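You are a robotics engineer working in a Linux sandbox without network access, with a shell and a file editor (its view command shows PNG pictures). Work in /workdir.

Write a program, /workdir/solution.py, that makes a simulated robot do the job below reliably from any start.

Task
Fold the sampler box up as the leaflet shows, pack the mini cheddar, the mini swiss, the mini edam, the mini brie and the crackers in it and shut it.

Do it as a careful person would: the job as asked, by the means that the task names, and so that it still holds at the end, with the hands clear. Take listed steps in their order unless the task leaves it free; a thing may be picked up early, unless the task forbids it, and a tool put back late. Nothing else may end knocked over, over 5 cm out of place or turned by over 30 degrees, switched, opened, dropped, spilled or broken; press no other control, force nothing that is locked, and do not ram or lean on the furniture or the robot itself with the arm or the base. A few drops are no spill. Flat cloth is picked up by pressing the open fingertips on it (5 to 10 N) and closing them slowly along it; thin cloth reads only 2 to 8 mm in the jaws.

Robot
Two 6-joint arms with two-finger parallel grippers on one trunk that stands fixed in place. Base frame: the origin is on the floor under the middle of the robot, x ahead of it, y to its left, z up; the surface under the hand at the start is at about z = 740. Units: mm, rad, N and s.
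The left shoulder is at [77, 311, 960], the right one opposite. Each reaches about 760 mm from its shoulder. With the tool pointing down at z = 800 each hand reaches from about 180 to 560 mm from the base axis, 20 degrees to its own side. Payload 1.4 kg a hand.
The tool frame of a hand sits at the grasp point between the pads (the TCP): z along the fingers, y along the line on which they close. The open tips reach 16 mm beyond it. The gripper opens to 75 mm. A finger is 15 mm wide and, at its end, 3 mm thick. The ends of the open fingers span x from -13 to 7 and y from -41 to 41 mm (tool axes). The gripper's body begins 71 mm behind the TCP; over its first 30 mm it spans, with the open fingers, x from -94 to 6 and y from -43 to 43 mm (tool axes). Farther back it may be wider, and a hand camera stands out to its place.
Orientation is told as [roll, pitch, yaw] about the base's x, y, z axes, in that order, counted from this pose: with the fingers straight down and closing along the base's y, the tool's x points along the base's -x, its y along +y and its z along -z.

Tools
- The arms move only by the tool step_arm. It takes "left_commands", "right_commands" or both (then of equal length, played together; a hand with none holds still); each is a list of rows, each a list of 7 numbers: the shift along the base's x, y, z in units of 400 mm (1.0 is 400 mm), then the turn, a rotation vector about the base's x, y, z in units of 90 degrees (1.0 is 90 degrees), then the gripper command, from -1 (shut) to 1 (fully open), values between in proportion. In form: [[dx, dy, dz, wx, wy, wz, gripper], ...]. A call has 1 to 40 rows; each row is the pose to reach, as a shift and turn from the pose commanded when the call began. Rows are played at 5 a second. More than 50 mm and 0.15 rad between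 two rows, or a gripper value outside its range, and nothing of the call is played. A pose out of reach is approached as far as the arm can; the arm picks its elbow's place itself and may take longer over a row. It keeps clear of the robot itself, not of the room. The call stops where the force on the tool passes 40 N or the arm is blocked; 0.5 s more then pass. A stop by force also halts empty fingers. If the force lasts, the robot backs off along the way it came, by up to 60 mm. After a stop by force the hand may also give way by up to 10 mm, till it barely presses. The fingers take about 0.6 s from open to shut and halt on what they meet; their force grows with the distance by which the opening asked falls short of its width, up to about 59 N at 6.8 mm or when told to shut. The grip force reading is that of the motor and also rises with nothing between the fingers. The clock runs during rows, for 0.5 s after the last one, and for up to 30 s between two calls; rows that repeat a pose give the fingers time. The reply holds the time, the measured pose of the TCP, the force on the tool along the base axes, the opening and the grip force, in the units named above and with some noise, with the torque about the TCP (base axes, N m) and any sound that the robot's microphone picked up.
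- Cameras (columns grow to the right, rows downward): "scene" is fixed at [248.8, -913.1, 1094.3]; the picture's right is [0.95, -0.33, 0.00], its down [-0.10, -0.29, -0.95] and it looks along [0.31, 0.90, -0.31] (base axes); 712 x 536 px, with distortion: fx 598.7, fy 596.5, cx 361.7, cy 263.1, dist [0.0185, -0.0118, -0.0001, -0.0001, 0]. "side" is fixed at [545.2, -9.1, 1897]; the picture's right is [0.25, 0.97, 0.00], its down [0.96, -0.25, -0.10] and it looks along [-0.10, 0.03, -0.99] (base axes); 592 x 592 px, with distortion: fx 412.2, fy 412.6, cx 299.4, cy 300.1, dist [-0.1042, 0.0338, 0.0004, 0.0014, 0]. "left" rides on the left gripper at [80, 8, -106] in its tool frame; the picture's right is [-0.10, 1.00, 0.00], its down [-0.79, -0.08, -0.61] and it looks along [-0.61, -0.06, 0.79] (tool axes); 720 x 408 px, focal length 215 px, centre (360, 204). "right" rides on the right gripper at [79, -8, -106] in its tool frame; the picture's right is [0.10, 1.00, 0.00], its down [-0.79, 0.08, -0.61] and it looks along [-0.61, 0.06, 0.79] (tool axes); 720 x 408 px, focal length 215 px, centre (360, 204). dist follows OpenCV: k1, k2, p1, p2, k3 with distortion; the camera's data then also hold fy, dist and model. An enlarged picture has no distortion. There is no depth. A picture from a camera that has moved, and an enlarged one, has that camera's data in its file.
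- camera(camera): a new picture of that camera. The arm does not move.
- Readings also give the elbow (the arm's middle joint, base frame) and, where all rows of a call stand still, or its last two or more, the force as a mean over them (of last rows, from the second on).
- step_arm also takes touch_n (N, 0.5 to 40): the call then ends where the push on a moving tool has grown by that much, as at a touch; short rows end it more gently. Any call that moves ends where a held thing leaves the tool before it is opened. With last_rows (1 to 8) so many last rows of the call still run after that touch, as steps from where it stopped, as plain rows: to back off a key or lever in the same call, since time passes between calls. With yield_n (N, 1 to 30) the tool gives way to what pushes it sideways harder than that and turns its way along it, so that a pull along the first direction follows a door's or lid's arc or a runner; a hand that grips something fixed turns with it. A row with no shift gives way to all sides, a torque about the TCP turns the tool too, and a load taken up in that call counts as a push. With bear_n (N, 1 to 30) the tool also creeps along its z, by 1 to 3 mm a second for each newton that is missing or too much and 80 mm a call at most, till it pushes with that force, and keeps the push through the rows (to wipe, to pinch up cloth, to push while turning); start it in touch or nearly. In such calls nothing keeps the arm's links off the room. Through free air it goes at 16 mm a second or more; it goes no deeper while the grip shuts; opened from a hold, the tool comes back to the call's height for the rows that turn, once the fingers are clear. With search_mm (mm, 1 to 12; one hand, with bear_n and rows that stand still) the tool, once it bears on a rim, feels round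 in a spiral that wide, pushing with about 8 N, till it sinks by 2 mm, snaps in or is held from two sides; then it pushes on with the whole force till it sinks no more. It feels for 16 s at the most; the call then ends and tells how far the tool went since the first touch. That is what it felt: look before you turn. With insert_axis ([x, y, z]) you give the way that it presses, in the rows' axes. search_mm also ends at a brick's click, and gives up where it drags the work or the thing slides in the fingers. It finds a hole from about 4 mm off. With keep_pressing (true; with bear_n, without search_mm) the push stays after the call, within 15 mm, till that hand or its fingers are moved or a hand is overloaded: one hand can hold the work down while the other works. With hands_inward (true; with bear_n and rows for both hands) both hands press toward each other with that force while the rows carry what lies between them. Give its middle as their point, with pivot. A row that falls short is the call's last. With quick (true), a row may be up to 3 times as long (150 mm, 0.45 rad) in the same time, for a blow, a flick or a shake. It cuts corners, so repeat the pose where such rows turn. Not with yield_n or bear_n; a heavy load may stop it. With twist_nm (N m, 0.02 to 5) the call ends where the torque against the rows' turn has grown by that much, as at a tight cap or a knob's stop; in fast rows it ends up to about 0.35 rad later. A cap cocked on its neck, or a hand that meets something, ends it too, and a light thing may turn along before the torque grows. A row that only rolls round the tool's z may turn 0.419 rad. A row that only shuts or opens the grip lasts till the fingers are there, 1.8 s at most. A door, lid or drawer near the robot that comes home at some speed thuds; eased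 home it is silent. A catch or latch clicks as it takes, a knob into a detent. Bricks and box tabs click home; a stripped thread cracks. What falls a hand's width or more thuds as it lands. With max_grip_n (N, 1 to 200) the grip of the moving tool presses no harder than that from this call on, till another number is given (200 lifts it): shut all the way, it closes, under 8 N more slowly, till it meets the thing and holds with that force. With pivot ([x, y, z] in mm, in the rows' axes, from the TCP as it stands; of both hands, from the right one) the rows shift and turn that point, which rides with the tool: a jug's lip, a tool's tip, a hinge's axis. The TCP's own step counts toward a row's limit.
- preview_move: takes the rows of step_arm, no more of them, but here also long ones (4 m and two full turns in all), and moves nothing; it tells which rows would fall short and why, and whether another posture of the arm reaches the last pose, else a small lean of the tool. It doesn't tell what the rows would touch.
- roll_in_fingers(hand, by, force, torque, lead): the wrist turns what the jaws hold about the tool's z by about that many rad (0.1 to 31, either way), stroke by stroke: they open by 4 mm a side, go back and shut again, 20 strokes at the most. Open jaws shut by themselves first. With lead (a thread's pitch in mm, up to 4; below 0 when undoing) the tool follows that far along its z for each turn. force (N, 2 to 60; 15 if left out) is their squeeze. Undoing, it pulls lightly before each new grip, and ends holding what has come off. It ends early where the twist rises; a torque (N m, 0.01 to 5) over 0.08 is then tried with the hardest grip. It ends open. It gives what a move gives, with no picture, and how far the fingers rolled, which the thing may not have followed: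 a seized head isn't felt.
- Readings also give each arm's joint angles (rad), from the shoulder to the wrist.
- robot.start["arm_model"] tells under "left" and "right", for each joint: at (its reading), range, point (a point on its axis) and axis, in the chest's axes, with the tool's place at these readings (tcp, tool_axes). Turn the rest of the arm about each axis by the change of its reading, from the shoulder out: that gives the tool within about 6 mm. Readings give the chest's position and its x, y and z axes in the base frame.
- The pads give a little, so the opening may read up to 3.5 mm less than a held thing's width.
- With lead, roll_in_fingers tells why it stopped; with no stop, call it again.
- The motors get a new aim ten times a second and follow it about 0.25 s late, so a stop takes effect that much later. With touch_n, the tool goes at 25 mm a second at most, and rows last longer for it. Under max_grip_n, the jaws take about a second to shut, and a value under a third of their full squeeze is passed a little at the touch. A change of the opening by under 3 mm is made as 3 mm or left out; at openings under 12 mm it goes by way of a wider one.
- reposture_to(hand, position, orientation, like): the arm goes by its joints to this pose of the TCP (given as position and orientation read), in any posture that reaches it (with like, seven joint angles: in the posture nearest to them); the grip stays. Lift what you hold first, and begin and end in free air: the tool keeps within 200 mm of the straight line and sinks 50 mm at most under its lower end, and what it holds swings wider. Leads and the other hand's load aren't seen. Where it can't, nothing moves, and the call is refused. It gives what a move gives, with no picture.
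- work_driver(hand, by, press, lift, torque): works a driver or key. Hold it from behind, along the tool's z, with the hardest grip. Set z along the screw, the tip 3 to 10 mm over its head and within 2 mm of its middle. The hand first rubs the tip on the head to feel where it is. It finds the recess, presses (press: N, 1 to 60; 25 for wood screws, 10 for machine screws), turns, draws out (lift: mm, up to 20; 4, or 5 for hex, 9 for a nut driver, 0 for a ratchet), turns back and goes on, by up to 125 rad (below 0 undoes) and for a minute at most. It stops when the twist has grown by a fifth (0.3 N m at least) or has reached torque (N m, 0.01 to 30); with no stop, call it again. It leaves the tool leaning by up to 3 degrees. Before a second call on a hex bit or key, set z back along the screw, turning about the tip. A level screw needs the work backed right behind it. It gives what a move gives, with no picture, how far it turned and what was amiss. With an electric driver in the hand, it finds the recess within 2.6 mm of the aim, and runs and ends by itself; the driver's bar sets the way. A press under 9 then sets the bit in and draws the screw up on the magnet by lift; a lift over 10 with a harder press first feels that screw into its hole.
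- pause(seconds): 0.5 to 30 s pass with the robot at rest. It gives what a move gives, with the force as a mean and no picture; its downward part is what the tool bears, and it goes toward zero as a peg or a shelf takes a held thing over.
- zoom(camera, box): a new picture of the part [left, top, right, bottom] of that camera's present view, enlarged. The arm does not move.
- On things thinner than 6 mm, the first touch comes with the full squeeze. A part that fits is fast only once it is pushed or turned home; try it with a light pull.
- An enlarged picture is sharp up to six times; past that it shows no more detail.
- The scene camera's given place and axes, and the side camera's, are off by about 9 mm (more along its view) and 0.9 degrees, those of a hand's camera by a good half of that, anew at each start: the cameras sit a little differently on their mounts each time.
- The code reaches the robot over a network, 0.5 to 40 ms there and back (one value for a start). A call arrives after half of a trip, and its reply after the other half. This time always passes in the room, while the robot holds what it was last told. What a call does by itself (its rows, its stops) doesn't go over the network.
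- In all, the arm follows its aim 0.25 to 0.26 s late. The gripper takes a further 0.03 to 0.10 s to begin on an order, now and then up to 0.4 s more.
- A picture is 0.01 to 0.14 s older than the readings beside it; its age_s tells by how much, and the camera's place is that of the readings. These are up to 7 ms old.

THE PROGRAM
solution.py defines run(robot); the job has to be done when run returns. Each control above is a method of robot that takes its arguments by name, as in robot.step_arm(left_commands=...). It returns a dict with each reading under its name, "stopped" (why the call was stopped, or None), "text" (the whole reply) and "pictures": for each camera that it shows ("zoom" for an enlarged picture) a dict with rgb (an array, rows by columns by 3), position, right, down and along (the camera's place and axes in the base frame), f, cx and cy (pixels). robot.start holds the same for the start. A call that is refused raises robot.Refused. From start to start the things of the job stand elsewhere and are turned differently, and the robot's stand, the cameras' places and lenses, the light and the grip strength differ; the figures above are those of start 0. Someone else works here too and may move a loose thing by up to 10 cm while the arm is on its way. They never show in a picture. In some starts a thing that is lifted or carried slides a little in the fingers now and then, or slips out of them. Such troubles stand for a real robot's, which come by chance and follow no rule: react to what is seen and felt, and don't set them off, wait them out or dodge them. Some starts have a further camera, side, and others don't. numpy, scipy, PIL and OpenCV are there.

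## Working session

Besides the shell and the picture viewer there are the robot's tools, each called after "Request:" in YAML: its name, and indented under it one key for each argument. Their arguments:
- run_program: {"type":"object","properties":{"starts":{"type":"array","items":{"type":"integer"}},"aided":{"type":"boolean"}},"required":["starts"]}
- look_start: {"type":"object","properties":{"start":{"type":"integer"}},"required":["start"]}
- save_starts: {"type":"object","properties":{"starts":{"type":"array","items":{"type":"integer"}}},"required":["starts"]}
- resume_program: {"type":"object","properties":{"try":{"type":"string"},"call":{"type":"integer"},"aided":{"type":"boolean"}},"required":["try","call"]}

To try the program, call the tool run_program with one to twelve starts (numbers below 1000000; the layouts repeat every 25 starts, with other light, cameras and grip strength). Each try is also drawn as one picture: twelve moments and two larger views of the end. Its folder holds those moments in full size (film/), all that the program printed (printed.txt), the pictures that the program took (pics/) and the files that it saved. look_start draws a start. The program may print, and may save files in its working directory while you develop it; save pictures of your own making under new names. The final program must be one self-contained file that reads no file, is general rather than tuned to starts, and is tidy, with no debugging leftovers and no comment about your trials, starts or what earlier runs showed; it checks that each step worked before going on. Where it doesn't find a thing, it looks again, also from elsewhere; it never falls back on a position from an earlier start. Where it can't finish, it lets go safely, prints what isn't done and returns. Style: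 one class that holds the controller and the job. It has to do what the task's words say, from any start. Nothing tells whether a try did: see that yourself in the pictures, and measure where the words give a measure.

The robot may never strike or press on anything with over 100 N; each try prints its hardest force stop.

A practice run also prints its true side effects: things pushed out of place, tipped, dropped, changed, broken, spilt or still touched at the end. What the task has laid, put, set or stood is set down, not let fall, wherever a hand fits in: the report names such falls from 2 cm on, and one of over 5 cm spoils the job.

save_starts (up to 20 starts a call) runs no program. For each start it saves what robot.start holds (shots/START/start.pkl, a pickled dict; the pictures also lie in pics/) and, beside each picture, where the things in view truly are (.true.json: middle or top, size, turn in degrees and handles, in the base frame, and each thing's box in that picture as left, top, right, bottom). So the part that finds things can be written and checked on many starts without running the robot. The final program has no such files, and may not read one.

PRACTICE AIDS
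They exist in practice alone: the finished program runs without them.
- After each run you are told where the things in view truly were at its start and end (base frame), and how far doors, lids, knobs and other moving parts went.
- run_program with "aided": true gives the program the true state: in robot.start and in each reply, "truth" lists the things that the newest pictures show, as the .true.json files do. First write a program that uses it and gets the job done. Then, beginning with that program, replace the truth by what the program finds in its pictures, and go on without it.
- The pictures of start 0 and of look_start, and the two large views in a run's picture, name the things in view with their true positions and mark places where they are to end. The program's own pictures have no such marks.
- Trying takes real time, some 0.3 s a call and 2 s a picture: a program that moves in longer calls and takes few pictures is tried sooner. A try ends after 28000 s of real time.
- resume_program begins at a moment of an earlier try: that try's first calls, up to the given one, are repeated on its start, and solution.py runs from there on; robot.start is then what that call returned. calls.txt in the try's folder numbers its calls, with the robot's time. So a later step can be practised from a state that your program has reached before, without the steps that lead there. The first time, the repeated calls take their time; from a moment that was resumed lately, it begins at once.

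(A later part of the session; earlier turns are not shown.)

```bash
cd /workdir; cat src/job.py
```

```text
from sight import *

ENOUGH = 0.85
EARS_SPLAYED = -28.0


class Job(Sight):
    # ---- carrying strokes out

    def arrive(self, stroke, item=None):
        """Bring the hand over the work, and see that the work is still where it was."""
        self.working = stroke.hand
        self.travel(stroke.hand, stroke.q[0], stroke.keys[0].gap, 2)
        self.confirm(item)

    def approach(self, stroke):
        """From over the work to the stroke's second key, just clear of it."""
        h, near = stroke.hand, stroke.keys[1]
        self.follow({h: [near]}, 1, 3)
        self.settle(h, near)
        if norm(self.miss(h, near)) > 14:
            raise Setback("the hand is held off its way")

    def begin(self, stroke, pin=None):
        self.arrive(pin or stroke)
        if pin:
            self.follow({pin.hand: pin.keys[1:]})
            self.working = stroke.hand
            self.travel(stroke.hand, stroke.q[0], stroke.keys[0].gap, 2)
        self.approach(stroke)
        return stroke.hand, stroke.keys

    def finish(self, stroke, pin=None, **angles):
        self.angles.update(angles)
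        self.stand_by(stroke.hand)
        if pin:
            self.withdraw(pin.hand, 65 * UP)
            self.stand_by(pin.hand)

    def lift(self, name, stroke):
        h, keys = self.begin(stroke)
        self.follow({h: keys[2:3]})
        for attempt in range(4):
            nip = keys[16:29] if attempt else keys[3:16]
            self.follow({h: nip[:1]}, 1)
            self.follow({h: nip[1:2]}, 4, max_grip_n=15)
            self.follow({h: nip[2:-2]})
            held = self.gap(h) > FLAT_FOLDS[name.strip("+-")][0] - 10
            self.follow({h: nip[-2:]}, 1)
            if attempt and held:
                break
        self.follow({h: keys[-1:]})
        self.finish(stroke, **{name: rest_angle(LIFT_TOP)})

    def fold(self, name, top, stroke, pin):
        h, keys = self.begin(stroke, pin)
        self.follow({h: keys[2:7]})
        self.follow({h: keys[7:-7]}, every=2, patience=2, max_grip_n=15)
        self.follow({h: keys[-7:-4]}, every=2, most=10, patience=2)
        self.settle(h, keys[-5], 2.5, 2, False, 10)
        self.follow({h: keys[-4:]}, every=2)
        self.finish(stroke, pin, **{**dict.fromkeys(subtree(name), EARS_SPLAYED), name: rest_angle(top)})

    def fold_ear(self, name, top, stroke, pin):
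        h, keys = self.begin(stroke, pin)
        self.follow({h: keys[2:-4]}, every=2, patience=1, most=4)
        self.follow({h: keys[-4:-3]}, 3, max_grip_n=7)
        self.follow({h: keys[-3:]})
        self.finish(stroke, pin, **{name: rest_angle(top)})

    def raise_front(self, stroke, pin):
        h, keys = self.begin(stroke, pin)
        self.follow({h: keys[2:6]})
        self.follow({h: keys[6:]}, every=3)
        self.finish(stroke, pin, front=33, top=3, inner=27)

    def crease_top(self, stroke):
        h, keys = self.begin(stroke)
        self.follow({h: keys[2:3]}, 1, 3)
        self.settle(h, keys[2])
        self.follow({h: keys[3:4]}, 4, max_grip_n=45)
        self.follow({h: keys[4:-2]}, 0, 3, most=5)
        self.follow({h: keys[-2:-1]}, 2)
        self.follow({h: keys[-1:]})
        self.finish(stroke, front=30, top=rest_angle(CREASED), inner=12)

    def roll(self, stroke, pin):
        h, keys = self.begin(stroke, pin)
        self.follow({h: keys[2:-5]}, every=2, most=5, patience=1, max_grip_n=55)
        self.trim[h] = np.zeros(6)
        self.follow({h: keys[-5:-4]}, 3)
        self.follow({h: keys[-5:-4]}, 3, max_grip_n=15)
        self.follow({h: keys[-4:-3]}, 2)
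        self.follow({h: keys[-3:-2]}, 1)
        self.follow({h: keys[-2:]})
        self.finish(stroke, pin, front=90, top=78, inner=102)

    def press_tabs(self, stroke):
        h, keys = self.begin(stroke)
        for k in keys[2:-2]:
            self.follow({h: [k]}, 2)
            if norm(self.miss(h, k)) > 8:
                raise Setback("the fingers are off the wall's top")
            if self.clicked:
                break
        self.follow({h: keys[-2:]})
        self.finish(stroke)

    def prop(self, stroke, pin):
        h, keys = self.begin(stroke, pin)
        self.follow({h: keys[2:3]}, 1, 4)
        self.follow({h: keys[3:4]}, 4, max_grip_n=6)
        self.follow({h: keys[4:-2]}, every=4)
        self.follow({h: keys[-2:-1]}, 2)
        self.follow({h: keys[-1:]})
        self.finish(stroke, pin, back=15, lid=-3)

    def swing(self, stroke, pin):
        h, keys = self.begin(stroke, pin)
        self.follow({h: keys[2:]}, every=4)
        self.finish(stroke, pin, back=32, lid=0)

    def brace(self, stroke):
        self.approach(stroke)
        self.follow({stroke.hand: stroke.keys[2:3]}, 1, 3)

    def shut(self, swing, front_brace, tuck, back_brace):
        rear, h = swing.hand, tuck.hand
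        self.arrive(front_brace)
        self.brace(front_brace)
        self.travel(rear, swing.q[0], swing.keys[0].gap, 2)
        self.approach(swing)
        self.follow({rear: swing.keys[2:]}, 0, 4)
        self.angles.update(back=90, lid=58)
        self.follow({h: front_brace.keys[1::-1]})
        self.travel(h, tuck.q[0], tuck.keys[0].gap, 2)
        self.brace(tuck)
        self.withdraw(rear, -45 * swing.keys[-1].R[:, 2])
        self.travel(rear, back_brace.q[0], 0.0, 2)
        self.brace(back_brace)
        braced = back_brace.keys[-1]
        for k in tuck.keys[3:9]:
            self.follow({h: [k], rear: [pushing(braced, norm(k.push[:2]) / norm(braced.push[:2]))]}, 1, 3, most=4)
        for k in tuck.keys[9:]:
            self.follow({h: [k]}, 1)
        self.follow({rear: back_brace.keys[1::-1]})
        self.angles.update(lid=90, flap=90)
        self.stand_by()

    def shift(self, goal, stroke):
        h, keys = self.begin(stroke)
        self.follow({h: keys[2:3]}, 1, 4)
        self.follow({h: keys[3:4]}, 4, max_grip_n=25)
        self.follow({h: keys[4:-2]}, 0, 3)
        self.settle(h, keys[-3], 1.5, 2)
        self.place = goal
        self.follow({h: keys[-2:-1]}, 2)
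        self.follow({h: keys[-1:]})
        self.finish(stroke)

    def fetch(self, name, stroke):
        self.arrive(stroke, name)
        self.approach(stroke)
        self.follow({stroke.hand: stroke.keys[2:]})
        self.items[name] = stroke.pick["goal"]
        self.finish(stroke)

    def carry(self, name, pick, put):
        h, down = pick.hand, pick.keys[2]
        self.arrive(pick, name)
        self.approach(pick)
        self.follow({h: [down]}, 1, 4)
        self.follow({h: [changed(down, opening=0)]}, 5, max_grip_n=5)
        for _ in range(3):
            if self.reply[h + "_finger_force"] < 3:
                self.call("pause", seconds=0.5)
        if self.gap(h) < 15:
            raise Setback(f"the {name} was missed")
        self.carrying = name
        try:
            self.follow({h: [changed(pick.keys[0], opening=0)]})
            self.set_down(name, put)
        except Setback:
            if self.carrying and self.gap(h) > 15:
                self.set_down(name, pick)
            raise
        finally:
            self.carrying = None
        self.finish(put)

    def set_down(self, name, stroke):
        h, (over, near, down) = stroke.hand, (changed(k, opening=0) for k in stroke.keys)
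        self.travel(h, stroke.q[0], 0.0, 2)
        self.follow({h: [near]}, 1, 3)
        self.settle(h, near)
        self.follow({h: [down]}, 1, 4)
        self.carrying, self.items[name], opening = None, stroke.pick["place"], self.gap(h) + 8
        self.follow({h: [changed(down, opening=opening)]}, 3)
        self.follow({h: [changed(k, opening=opening) for k in (near, over)]})

    def retreat(self):
        """Let go, back out along the fingers and stand by."""
        for h in (self.working, OTHER[self.working]) * 2:
            p, R = self.pose(h)
            with suppress(Setback):
                if p[2] < TABLE + 150:
                    gripping = self.reply[h + "_finger_force"] > 2 and self.gap(h) > 1
                    self.withdraw(h, -35 * R[:, 2], 35 * UP, gap=min(self.gap(h) + 20 * gripping, 75))
            with suppress(Setback):
                self.stand_by(h)

    # ---- deciding what to do

    def attempt(self, label, plan, action, *arguments, most=4):
        """Carry a plan out, unless it has none or has failed too often."""
        self.tries[label] = self.tries.get(label, 0) + 1
        if self.tries[label] > most:
            raise Stuck(label)
        if not plan.strokes:
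            raise Setback(f"no way to {label}")
        action(*arguments, *plan.strokes)

    def panel_step(self, name, top, home):
        if self.angles[name] > 14:
            return step("fold the " + name, home, lambda job: job.plan_fold(name, top), partial(self.fold, name, top))

        def plan(job):
            lift, then = job.plan_lift(name), job.supposing(angles={**job.angles, name: 22}).plan_fold(name, top)
            return changed(min(lift, then, key=lambda p: p.score), strokes=lift.strokes)

        return step("lift the " + name, home, plan, partial(self.lift, name))

    def folding_steps(self):
        """The steps that the leaflet allows next; none once the box is folded up."""
        a = self.angles

        def x_for(side):
            return 432 if self.outward(side)[0] < 0 else 400

        sides = [side for side in SIDES if a[side] < 77 and all(a[ear] < 30 for ear in subtree(side)[1:])]
        if sides:
            return [self.panel_step(side, 152, (x_for(side), 30)) for side in sides]
        ears = [ear for ear in EARS if a[ear] < 72]
        if ears:
            return [step("fold the " + ear, (x_for(PANELS[ear].parent), 20), lambda job, ear=ear: job.plan_ear(ear, 175),
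                         partial(self.fold_ear, ear, 175)) for ear in ears]
        if not self.latched():
            if sum(a[name] for name in ROLLED) < 14:
                return [step("lift the inner wall", (432, 110), lambda job: job.plan_lift("inner"), partial(self.lift, "inner"))]
            if a["front"] < 18 and a["top"] < 25:
                return [step("raise the front wall", (425, 110), lambda job: job.plan_front(job.raise_options), self.raise_front)]
            if a["top"] < 35:
                return [step("crease the wall's top", (425, 110), lambda job: job.plan_alone(job.crease_options), self.crease_top)]
            return [step("roll the front wall", (425, 110), lambda job: job.plan_front(job.roll_options), self.roll)]
        if not self.clicked and self.tries.get("press the tabs home", 0) < 3:
            return [step("press the tabs home", (425, 110), lambda job: job.plan_alone(job.press_options), self.press_tabs)]
        if a["back"] < 8:
            wings = [wing for wing in WINGS if a[wing] < 88]
            if wings:
                return [self.panel_step(wing, 172, (425, 110)) for wing in wings]
            if a["flap"] < 48:
                return [self.panel_step("flap", 106, (425, 110))]
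            return [step("raise the lid", (425, 110), lambda job: job.plan_prop(), self.prop)]
        if a["back"] < 24:
            return [step("fold the back wall", (425, 110), lambda job: job.plan_swing(), self.swing)]
        return []

    def home_place(self, home, dx=0.0, dy=0.0, dyaw=0.0):
        """The box square to the robot, with its lid to the side where it is now."""
        side = np.sign(self.outward("front")[1])
        return np.array([home[0] + dx, side * (home[1] + dy), self.place[2] + wrapped(np.pi * (side > 0) + rad(dyaw) - self.place[2])])

    def room_at(self, place, points):
        """Free room between points and the box at a place."""
        return np.min([block_room(panel_block(name, frame), points) for name, frame in panel_frames(place, self.angles).items()], 0)

    def fit_places(self, home):
        """Places near home where the box lies on the table and clear of the leaflet, the nearest first."""
        offsets = sorted(product((0, 14, -14, 28, -28, -42), (0, 40, -40), (0, 10, -10)), key=lambda d: norm(np.divide(d, (14, 35, 5))))
        for place in (self.home_place(home, *offset) for offset in offsets):
            corners = self.supposing(place=place).box_corners(12)
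            if place[0] > self.table[0][0] + 85 and all(block_room(block, corners).min() > 0 for block in self.furniture):
                yield place

    def is_near(self, place):
        return (np.abs(place - self.place) < (16, 40, rad(7))).all()

    def advance(self, steps):
        """Do one of the steps, or first make room for it or bring the box to where it can be done."""
        plan, chosen = max(((s.plan(self), s) for s in steps), key=lambda pair: pair[0].score)
        if plan.margin < ENOUGH or not self.is_near(self.home_place(chosen.home)):
            bare = self.supposing(items={})
            free, chosen = max(((s.plan(bare), s) for s in steps), key=lambda pair: pair[0].score)
            if self.standing_walls() and self.tries.get("make way to " + chosen.label, 0) < 3:
                best, goal = plan_of(), None
                for place in islice(self.fit_places(chosen.home), 20):
                    there = min(chosen.plan(bare.supposing(place=place)), bare.plan_shift(np.linspace(self.place, place, 4)),
                                key=lambda p: p.score)
                    if there.score > best.score:
                        best, goal = there, place
                    if there.margin >= ENOUGH and there.score > 1.5:
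                        break
                if best.score > free.score + 0.8 or goal is not None and not self.is_near(goal):
                    return self.bring_box(goal, "make way to " + chosen.label)
            plan = chosen.plan(self)
            if plan.margin < min(ENOUGH, free.margin - 0.15):
                tips = np.array([k.tip for stroke in free.strokes for k in stroke.keys])
                return self.set_aside(min(self.items, key=lambda name: norm(tips - frame_at(self.items[name])[1]).min()))
        self.attempt(chosen.label, plan, chosen.action)

    def bring_box(self, goal, label):
        places = np.linspace(self.place, goal, 4)
        for name in self.unpacked():
            centre = frame_at(self.items[name])[1][None] + UP * ITEM_HEIGHT / 2
            if min(self.room_at(place, centre)[0] for place in places[1:]) < 42:
                return self.set_aside(name)
        self.attempt(label, self.plan_shift(places), self.shift, goal)

    def unpacked(self):
        axes, origin = frame_at(self.place)
        return [name for name in ITEMS if name in self.items
                and not (self.latched() and (np.abs((frame_at(self.items[name])[1] - origin) @ axes) < 88).all())]

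    def clear_spots(self, name, points, room):
        """Which points of the table have room for an item."""
        points = points + UP * ITEM_HEIGHT / 2
        clear = (points[..., :2] > self.table[0] + 50).all(-1) & (points[..., :2] < self.table[1] - 50).all(-1)
        for block in self.obstacles(name):
            clear &= block_room(block, points) > room
        return clear & (self.room_at(self.place, points) > room)

    def spare_places(self, name):
        """Clear places within reach; crosswise to the arm is best, as an item can then be taken either way round."""
        places = {}
        for h in HANDS:
            foot = self.arms[h].points[0]
            rings = [(radius, rad(bearing) * np.sign(foot[1])) for radius in (300, 370, 440, 500, 560) for bearing in range(-38, 75, 8)]
            points = np.array([foot * LEVEL + TABLE * UP + radius * turn(UP * heading)[:, 0] for radius, heading in rings])
            for point, (_, heading), clear in zip(points, rings, self.clear_spots(name, points, 62)):
                for yaw in (0, 60, 90, 120, 180, -60, -90, -120) if clear else ():
                    places[point[0], point[1], heading + rad(yaw)] = 0.008 * abs(abs(yaw) - 90) + 0.002 * norm(point[:2] - self.items[name][:2])
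        return places

    def set_aside(self, name):
        """Put an item beyond the ends of the blank."""
        side = np.sign(self.outward("front")[1])
        self.relocate(name, {place: cost for place, cost in self.spare_places(name).items() if not -430 < side * place[1] < 400})

    def relocate(self, name, places):
        plan = self.plan_move(name, places)
        if plan.margin > 0.6:
            return self.attempt("move the " + name, plan, self.carry, name, most=6)
        self.attempt("fetch the " + name, self.plan_fetch(name), self.fetch, name, most=5)

    def plan_fetch(self, name):
        """The best slide toward an arm, along a clear way, to where the item can be grasped."""
        start, strokes = frame_at(self.items[name])[1], []
        for h in HANDS:
            foot, goals = self.arms[h].points[0], {}
            for way, bearing in product((50, 90, 130, 180, 230), range(-75, 76, 15)):
                path = start + np.linspace(0.3, 1, 6)[:, None] * way * (turn(UP * rad(bearing)) @ unit((foot - start) * LEVEL))
                if self.clear_spots(name, path, 40).all():
                    goals[(*path[-1, :2], self.items[name][2])] = (0.012 * max(norm((foot - path[-1]) * LEVEL) - 500, 0)
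                                                                   + 0.003 * way + 0.008 * abs(bearing))
            good = self.graspable(h, name, goals)
            strokes += self.fetch_options(h, name, {goal: cost + 2 * (goal not in good) for goal, cost in goals.items()})
        return best_alone(strokes)

    def slots(self, name):
        """Free places for an item in the box: the cheddar's is in the middle, and the wedges point to it."""
        axes, origin = frame_at(self.place)
        near = -np.sign(axes[0, 0])
        spots = {"cheddar": [(-11 * near, 0, 0)], "crackers": [(41 * near, y, 0) for y in (48, -48)]}.get(
            name, [(41 * sx, y, 90 - 90 * sx) for sx in (1, -1) for y in (48, -48)])
        places = [(*(origin + axes @ [x, y + 1.5, 0])[:2], self.place[2] + rad(yaw + extra)) for x, y, yaw in spots for extra in ITEMS[name].turns]
        return {place: 0.0 for place in places if all(norm(other[:2] - place[:2]) > 30 for n, other in self.items.items() if n != name)}

    def pack(self, name):
        """Lay an item in the box, or first to where a hand can take it the way that a free slot needs."""
        goal = next(self.fit_places((400, 20)), self.place)
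        if not self.is_near(goal) and self.tries.get("make way to pack", 0) < 3:
            return self.bring_box(goal, "make way to pack")
        plan = self.plan_move(name, self.slots(name), packed=True)
        if plan.margin > 0.6:
            return self.attempt("pack the " + name, plan, self.carry, name)
        places, good = self.spare_places(name), set()
        for h in HANDS:
            grips = {tuple(o.pick["grip"]): 0 for o in self.grasp_options(h, name, self.slots(name), packed=True) if o.margin > 0.8}
            good |= self.graspable(h, name, places, grips)
        self.relocate(name, {place: places[place] for place in good})

    def is_shut(self):
        return self.angles["back"] > 84 and self.angles["lid"] > 84

    def work(self):
        """Do the next thing that the job needs; False once there is none."""
        self.observe()
        if self.is_shut():
            return False
        steps = self.folding_steps()
        self.whim = 0.5 * max((self.tries.get(s.label, 0) for s in steps), default=0)
        if steps:
            self.advance(steps)
        elif self.unpacked():
            self.pack(self.unpacked()[0])
        else:
            self.advance([step("shut the lid", (405, 20), lambda job: job.plan_shut(), self.shut)])
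        return True

    def run(self):
        try:
            self.survey()
            self.loop()
        except (Setback, Stuck) as reason:
            print("Not done:", reason)

    def loop(self):
        for _ in range(90):
            try:
                if not self.work():
                    return
            except Setback as setback:
                print("Setback:", setback)
                self.retreat()
        raise Stuck("too many setbacks")
```

```bash
cd /workdir; cat src/geometry.py
```

```text
import re
from contextlib import suppress
from copy import copy
from functools import partial
from itertools import islice, product
from types import SimpleNamespace

import cv2
import numpy as np
from scipy.optimize import least_squares
from scipy.spatial.transform import Rotation

HANDS = ("left", "right")
OTHER = {"left": "right", "right": "left"}
TABLE = 740.0
AHEAD, ACROSS, UP = np.eye(3)
LEVEL = np.array([1.0, 1.0, 0.0])
rad = np.radians


class Setback(Exception):
    """A step did not go as planned."""


class Stuck(Exception):
    """The job cannot be finished."""


# ------------------------------------------------------------------ vectors
# Where a batch is worked on at once, a number becomes a column (n, 1) and a vector an array (n, 3).


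def vec(*parts):
    return np.concatenate(np.broadcast_arrays(*map(np.atleast_1d, parts)), -1).astype(float)


def dot(a, b):
    return np.sum(a * b, -1, keepdims=True)


def norm(v):
    return np.linalg.norm(v, axis=-1)


def unit(v):
    return v / np.maximum(norm(v), 1e-12)[..., None]


def sin(degrees):
    return np.sin(rad(degrees))


def cos(degrees):
    return np.cos(rad(degrees))


def wrapped(angle):
    return (angle + np.pi) % (2 * np.pi) - np.pi


def ramp(value, low, high):
    return np.clip((value - low) / (high - low), 0, 1)


def turn(v):
    return Rotation.from_rotvec(np.reshape(v, (-1, 3))).as_matrix().reshape(*np.shape(v), 3)


def turn_of(R):
    return Rotation.from_matrix(R).as_rotvec()


def running_turns(R):
    """Rotation vectors of a smooth sequence of rotations, without a jump at half a turn."""
    turns = turn_of(R)
    for i in range(1, len(turns)):
        if norm(turns[i] - turns[i - 1]) > np.pi:
            turns[i] -= 2 * np.pi * unit(turns[i])
    return turns


def apply(R, v):
    return (R @ np.asarray(v, float)[..., None])[..., 0]


def nearest_rotation(M):
    u, _, vt = np.linalg.svd(M)
    return u @ vt


def angle_about(axis, a, b):
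    return np.arctan2(dot(axis, np.cross(a, b)), dot(a, b) - dot(a, axis) * dot(b, axis))


def changed(thing, **fields):
    return SimpleNamespace(**{**vars(thing), **fields})


# ------------------------------------------------------------------ the box and the goods
# A place is (x, y, yaw) on the table. In the box's own frame, x runs across it and y toward the lid.

CARD = 3.0
ITEM_HEIGHT = 22.0
LEAFLET = SimpleNamespace(width=427.0, length=275.0, slope=53.0)


def mirrored(outline, sx, sy=1):
    points = [(sx * x, sy * y) for x, y in outline]
    return points if sx * sy > 0 else points[::-1]


def symmetric(half):
    return half + mirrored(half, -1)


def blank_panels():
    """The panels of the flat blank, each with its parent, a point and the axis of its crease, and its outline."""
    side = [(96.5, -98.2), (149.8, -98.2), (149.8, 98.2), (96.5, 98.2)]
    ear = [(99.7, 98.2), (147.7, 98.2), (147.7, 138.6), (137.5, 158.2), (99.7, 158.2)]
    wing = [(91.8, 161.2), (100.5, 162.8), (109.5, 168.3), (118.8, 178.5), (127.5, 191.5),
            (136.8, 210), (136.8, 322.5), (91.8, 341.2)]
    inner = [(35.3, -212.6), (39, -215.7), (68, -215.7), (71.7, -212.6), (90.5, -212.6), (93.7, -161.3)]
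    panels = {
        "base": (None, (0, 0), (0, 0), symmetric([(96.5, -101.6), (96.5, 101.5)])),
        "front": ("base", (0, -101.6), (-1, 0), symmetric([(98, -154.7), (98, -101.6)])),
        "top": ("front", (0, -154.7), (-1, 0), symmetric([(93.7, -161.3), (94, -154.7)])),
        "inner": ("top", (0, -161.3), (-1, 0), symmetric(inner)),
        "back": ("base", (0, 101.5), (1, 0), symmetric([(96.5, 101.5), (96.5, 154.4)])),
        "lid": ("back", (0, 154.4), (1, 0), symmetric([(92.5, 154.4), (92.5, 347.5)])),
        "flap": ("lid", (0, 347.5), (1, 0), symmetric([(87.3, 347.5), (75.2, 392)])),
    }
    for s, tag in ((1, "+"), (-1, "-")):
        panels["side" + tag] = ("base", (96.5 * s, 0), (0, -s), mirrored(side, s))
        panels["front ear" + tag] = ("side" + tag, (0, -98.2), (-1, 0), mirrored(ear, s, -1))
        panels["back ear" + tag] = ("side" + tag, (0, 98.2), (1, 0), mirrored(ear, s))
        panels["wing" + tag] = ("lid", (91.8 * s, 0), (0, -s), mirrored(wing, s))
    return {name: SimpleNamespace(parent=parent, point=vec(*point, 0), axis=vec(*axis, 0), out=np.cross(UP, vec(*axis, 0)),
                                  outline=np.array(outline, np.float32))
            for name, (parent, point, axis, outline) in panels.items()}


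def cuboid(length, width):
    return SimpleNamespace(outline=np.array(symmetric([(length / 2, -width / 2), (length / 2, width / 2)])),
                           grip=0.0, width=width, turns=(0, 180))


def wedge(width):
    half = [(-37, -6.5), (29, -width / 2), (37, -13.5)]
    return SimpleNamespace(outline=np.array(half + mirrored(half, 1, -1)), grip=8.0, width=0.85 * width, turns=(0,))


PANELS = blank_panels()
CREASES = list(PANELS)[1:]
SIDES, WINGS = ("side+", "side-"), ("wing+", "wing-")
EARS = ("front ear+", "front ear-", "back ear+", "back ear-")
ROLLED = ("front", "top", "inner")
ITEMS = {"crackers": cuboid(75, 42), "edam": wedge(46), "swiss": wedge(46), "brie": wedge(48), "cheddar": cuboid(66, 40)}


def frame_at(place):
    place = np.asarray(place, float)
    return turn(UP * place[..., 2:3]), place * LEVEL + TABLE * UP


def panel_frames(place, angles):
    """Axes and origin of each panel's mid-plane for crease angles in degrees."""
    axes, origin = frame_at(place)
    frames = {"base": (axes, origin + UP * CARD / 2)}
    for name in CREASES:
        panel = PANELS[name]
        R, t = frames[panel.parent]
        axes = R @ turn(panel.axis * rad(angles[name]))
        frames[name] = (axes, t + (R - axes) @ panel.point)
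    return frames


def subtree(name):
    return [name] + [n for child in CREASES if PANELS[child].parent == name for n in subtree(child)]


def rest_angle(folded):
    """The angle to which a crease springs back."""
    return max(0.0, 0.59 * (folded - 10))


# A block is a cuboid: (axes, middle, half sizes).


def panel_block(name, frame):
    low, high = PANELS[name].outline.min(0), PANELS[name].outline.max(0)
    return frame[0], frame[1] + frame[0] @ np.r_[(low + high) / 2, 0], np.r_[(high - low) / 2, CARD / 2]


def item_blocks(name, place, margin=1.0):
    (axes, origin), outline = frame_at(place), ITEMS[name].outline
    cuts = np.linspace(outline[:, 0].min(), outline[:, 0].max(), 2 if len(outline) == 4 else 6)
    edge = np.array(sorted(map(tuple, outline[outline[:, 1] > 0])))
    return [(axes, origin + axes[:, 0] * (a + b) / 2 + UP * ITEM_HEIGHT / 2,
             np.r_[(b - a) / 2, np.interp([a, (a + b) / 2, b], *edge.T).max(), ITEM_HEIGHT / 2] + margin)
            for a, b in zip(cuts, cuts[1:])]


def leaflet_block(place):
    axes, foot = frame_at(place)
    axes = axes @ turn(-ACROSS * rad(LEAFLET.slope))
    return axes, foot + axes @ [LEAFLET.length / 2, 0, -28], vec(LEAFLET.length / 2, LEAFLET.width / 2, 28) + 4


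def block_room(block, centres, radii=0.0):
    """Free room between each ball and a block."""
    axes, middle, half = block
    x, y, z = np.moveaxis(np.abs((centres - middle[..., None, :]) @ axes) - half, -1, 0)
    outside = np.sqrt(np.maximum(x, 0) ** 2 + np.maximum(y, 0) ** 2 + np.maximum(z, 0) ** 2)
    return outside + np.minimum(np.maximum(np.maximum(x, y), z), 0) - radii


# ------------------------------------------------------------------ the arms

DOWN = np.diag([-1.0, 1.0, -1.0])
JOINTS = [0, 1, 3, 4, 5, 6]
TIP = 15.0

# The joints' servos: gain (N m / rad), dead band of friction and its growth with load, flex and play.
GAIN = np.array([80.0, 80.0, 80.0, 10.0, 10.0, 10.0])
BAND = rad([0.38, 0.52, 0.95, 0.78, 0.72, 0.80])
BAND_PER_NM = rad([0.0, 0.10, 0.0, 0.4, 0.6, 0.0])
FLEX_PER_NM = rad([0.06, 0.05, 0.07, 0.6, 0.5, 0.5])
PLAY = rad([0.18, 0.07, 0.03, 0.08, 0.12, 0.11])
HURRY = np.array([0, 0, 0, 0.6, 0.6, 0.6])
STAND_LEAN = rad(-0.8)


def arm_from(model, chest):
    points, axes = np.array(model["point"])[JOINTS] + chest, unit(np.array(model["axis"])[JOINTS])
    return SimpleNamespace(at=np.array(model["at"])[JOINTS], range=np.array(model["range"])[JOINTS], points=points, axes=axes,
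                           tcp=np.array(model["tcp"]) + chest, tool=nearest_rotation(np.array(model["tool_axes"]).T),
                           wrist=points[4] + axes[4] * ((points[5] - points[4]) @ axes[4]),
                           offset=np.zeros(6), stand=(np.eye(3), np.zeros(3)))


def forward(arm, q):
    """Tool place and axes, joint points and joint axes for joint angles of shape (..., 6)."""
    steps = turn((q - arm.at)[..., None] * arm.axes)
    R, t = np.broadcast_to(arm.stand[0], q.shape[:-1] + (3, 3)), arm.stand[1]
    points, axes = [], []
    for i in range(6):
        points.append(R @ arm.points[i] + t)
        axes.append(R @ arm.axes[i])
        R = R @ steps[..., i, :, :]
        t = points[-1] - R @ arm.points[i]
    return R @ arm.tcp + t, R @ arm.tool, np.stack(points, -2), np.stack(axes, -2)


def inverse(arm, p, R):
    """Elbow-up joint angles for poses of the tool, and how far (rad) each stays inside the arm's limits."""
    p, R = (p - arm.stand[1]) @ arm.stand[0], arm.stand[0].T @ R
    normal, foot = arm.axes[1], arm.points[0]
    radial = np.cross(normal, UP)
    wrist = p + R @ (arm.tool.T @ (arm.wrist - arm.tcp))
    swing = angle_about(UP, radial, wrist - foot)
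    back = turn(-swing * UP)
    wrist, rest = apply(back, wrist - foot) + foot, back @ R @ arm.tool.T
    tilt_axis = unit(np.cross(normal, rest @ arm.axes[5])) * np.sign(np.cross(normal, arm.axes[5]) @ arm.axes[4])
    pitch = angle_about(normal, arm.axes[4], tilt_axis)
    rest = turn(-pitch * normal) @ rest
    tilt = angle_about(arm.axes[4], arm.axes[5], rest @ arm.axes[5])
    rest = turn(-tilt * arm.axes[4]) @ rest
    roll = angle_about(arm.axes[5], arm.tool[:, 0], rest @ arm.tool[:, 0])

    def flat(v):
        return dot(v, radial) - 1j * dot(v, UP)

    upper, fore = flat(arm.points[2] - arm.points[1]), flat(arm.points[3] - arm.points[2])
    goal = flat(wrist - arm.points[1]) - flat(arm.wrist - arm.points[3]) * np.exp(1j * pitch)
    cosine = (abs(goal) ** 2 - abs(upper) ** 2 - abs(fore) ** 2) / (2 * abs(upper) * abs(fore))
    bend = np.arccos(np.clip(cosine, -1, 1))
    elbow = bend - np.angle(fore / upper)
    shoulder = np.angle(goal / (upper + fore * np.exp(1j * elbow)))
    middle = arm.range.mean(1)
    q = middle + wrapped(arm.at + vec(swing * arm.axes[0][2], shoulder, elbow, pitch - shoulder - elbow, tilt, roll) - middle)
    return q, np.minimum(joint_room(arm, q), np.where(cosine < 1, bend - 0.2, 0.8 - cosine)[..., 0])


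def joint_room(arm, q):
    return np.minimum(q - arm.range[:, 0], arm.range[:, 1] - q).min(-1)


def gravity_torque(arm, q):
    p, R, points, axes = forward(arm, q)
    masses = ((1, (points[..., 1, :] + points[..., 2, :]) / 2, 1.47), (2, (points[..., 2, :] + points[..., 3, :]) / 2, 0.98),
              (3, (points[..., 3, :] + points[..., 4, :]) / 2, 0.47), (4, points[..., 5, :], 0.40),
              (5, p + R @ vec(-35, 0, -90), 0.70))
    lever = np.cross(UP, axes)
    return sum(-9.81e-3 * kg * np.sum(lever * (centre[..., None, :] - points), -1) * (np.arange(6) <= link)
               for link, centre, kg in masses)


def push_offsets(arm, q, pushes):
    """How far the joint commands must lead for the tool to give a force (N) and a torque about the TCP (N mm)."""
    p, _, points, axes = forward(arm, q)
    torques = np.cross(p[..., None, :] - points, pushes[..., None, :3]) + pushes[..., None, 3:]
    return np.sum(axes * torques, -1) / 1000 * (1 / GAIN + FLEX_PER_NM)


def finger_balls(side):
    """Balls (x, y, z, radius, side) in the tool's frame that fill a shut finger."""
    balls = []
    for z in (14, 8, 1, -8, -19, -32, -52):
        r, heel = 1.5 + 0.15 * (15 - z), np.interp(z, [-44, -35, -20, 0, 16], [-95, -62, -40, -20, -7])
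        balls += [(x, side * r, z, r, side) for x in np.linspace(heel + r, 7 - r, int((7 - heel) / max(2 * r, 8)) + 1)]
    return balls


HAND_BALLS = np.array(finger_balls(1) + finger_balls(-1) + [(x, y, -78, 22, 0) for x in (-75, -45, -15) for y in (-22, 22)]
                      + [(-45, 0, z, 32, 0) for z in (-110, -145, -180)]
                      + [(15, 0, -122, 12, 0), (45, 0, -122, 12, 0), (87, 0, -117, 22, 0)])
IS_TIP = HAND_BALLS[:, 2] > 0
GUARD_BALLS = np.array([(-45, 0, -166, 35), (-45, 0, -125, 35), (80, 0, -110, 18)]
                       + [(x, y, -80, 30) for x in (-70, -18) for y in (-20, 20)]
                       + [(-5, y, z, 22) for y in (-20, 20) for z in (0, -40)], float)
CHEST = (np.eye(3), vec(-13, 0, 847.5), vec(187, 430, 47.5))


def hand_balls(p, R, gap):
    """Centres (..., n, 3) and radii of balls that fill the hand."""
    local = HAND_BALLS[:, :3] + (gap * HAND_BALLS[:, 4] / 2)[..., None] * ACROSS
    return p[..., None, :] + local @ np.swapaxes(R, -1, -2), HAND_BALLS[:, 3]


def arm_balls(arm, q):
    """Balls that cover the arm and half the room that it keeps from the other one."""
    p, R, points, axes = forward(arm, q)
    normal, wrist = axes[..., 1, :], points[..., 4, :]
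    shoulder, elbow, fore = (points[..., i, :] - normal * dot(points[..., i, :] - wrist, normal) for i in (1, 2, 3))
    crook = elbow + 30 * np.cross(unit(fore - elbow), normal)
    links = ([(shoulder + u * (elbow - shoulder), 56) for u in (0.5, 0.7, 0.85)] + [(elbow, 68), (fore, 54), (wrist, 48)]
             + [(crook + u * (fore - crook), 45) for u in np.arange(0.15, 0.95, 0.15)] + [((fore + wrist) / 2, 48)])
    hand = p[..., None, :] + GUARD_BALLS[:, :3] @ np.swapaxes(R, -1, -2)
    return np.concatenate([np.stack([c for c, _ in links], -2), hand], -2), np.r_[[r for _, r in links], GUARD_BALLS[:, 3]]


def apart(first, second):
    """Free room between two sets of balls."""
    (a, a_radii), (b, b_radii) = first, second
    squares = dot(a, a) + np.swapaxes(dot(b, b), -1, -2) - 2 * a @ np.swapaxes(b, -1, -2)
    return (np.sqrt(np.maximum(squares, 0)) - (a_radii[:, None] + b_radii)).min((-1, -2))


def chest_room(balls):
    return block_room(CHEST, *balls)[..., 3:].min(-1)


# ------------------------------------------------------------------ strokes
# A stroke is a list of keys. A key's angles are those that the box's creases have when the hand is there.


def key(tip, R, gap, push=0.0, step=6.0, touch=(0, 0), angles=None, couple=0.0, opening=None):
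    """A pose on a stroke: the spot touch (tool x, finger -1, 0 or 1) of the fingertips is at tip and pushes."""
    offset, push = vec(touch[0], touch[1] * gap / 2, TIP), push * np.ones(3)
    wrench = np.concatenate(np.broadcast_arrays(push, np.cross(apply(R, offset), push) + couple), -1)
    return SimpleNamespace(tip=tip, R=R, offset=offset, push=wrench, gap=gap, opening=gap if opening is None else opening,
                           step=step, angles=angles or {})


def key_row(k, i):
    """One key, or several, out of a batch."""
    def row(value):
        return value if np.ndim(value) < 2 else value[i, 0] if np.ndim(i) == 0 and value.shape[1] == 1 else value[i]

    fields = {name: row(value) for name, value in vars(k).items() if name not in ("R", "angles")}
    return SimpleNamespace(**fields, R=k.R[i] if k.R.ndim > 2 else k.R, angles={name: row(a) for name, a in k.angles.items()})


def raised(k, height, shift=0.0, step=18.0):
    return changed(k, tip=k.tip + height * UP + shift, step=step)


def pushing(k, share):
    return changed(k, push=share * k.push)


def hand_axes(closing, lean=0.0, pitch=0.0, flip=1, skew=0.0):
    """Tool axes with the finger flip on the side closing, the hand leaning to that side and pitched to its camera."""
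    closing = apply(turn(UP * rad(skew)), unit(closing * LEVEL))
    along = np.cross(UP, closing)
    upright = np.stack(np.broadcast_arrays(flip * along, flip * closing, -UP), -1)
    return turn(along * rad(lean)) @ upright @ turn(-ACROSS * rad(pitch))


def low_corner(pitch):
    """The tool x of the fingertips' lowest spot."""
    return np.interp(pitch, [-4, 4], [-5, 5.5])


def spread(values, weight=0.0, best=0.0):
    """Choices with their costs."""
    return {v: weight * abs(v - best) for v in values}


def merit(margin):
    return 4 * np.minimum(margin, 1) + 0.5 * np.clip(margin - 1, 0, 1.5)


def plan_of(strokes=(), margin=-np.inf, cost=0.0):
    """Strokes that go together; a margin of 1 is enough."""
    return SimpleNamespace(strokes=strokes, margin=margin, score=merit(margin) - cost)


def best_plan(plans):
    return max(plans, key=lambda plan: plan.score, default=plan_of())


def best_alone(strokes):
    return best_plan(plan_of([s], s.margin, s.cost) for s in strokes)


def step(label, home, plan, action):
    """A step of the job: home is where the box best lies for it, and plan gives the strokes for action."""
    return SimpleNamespace(label=label, home=home, plan=plan, action=action)
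```

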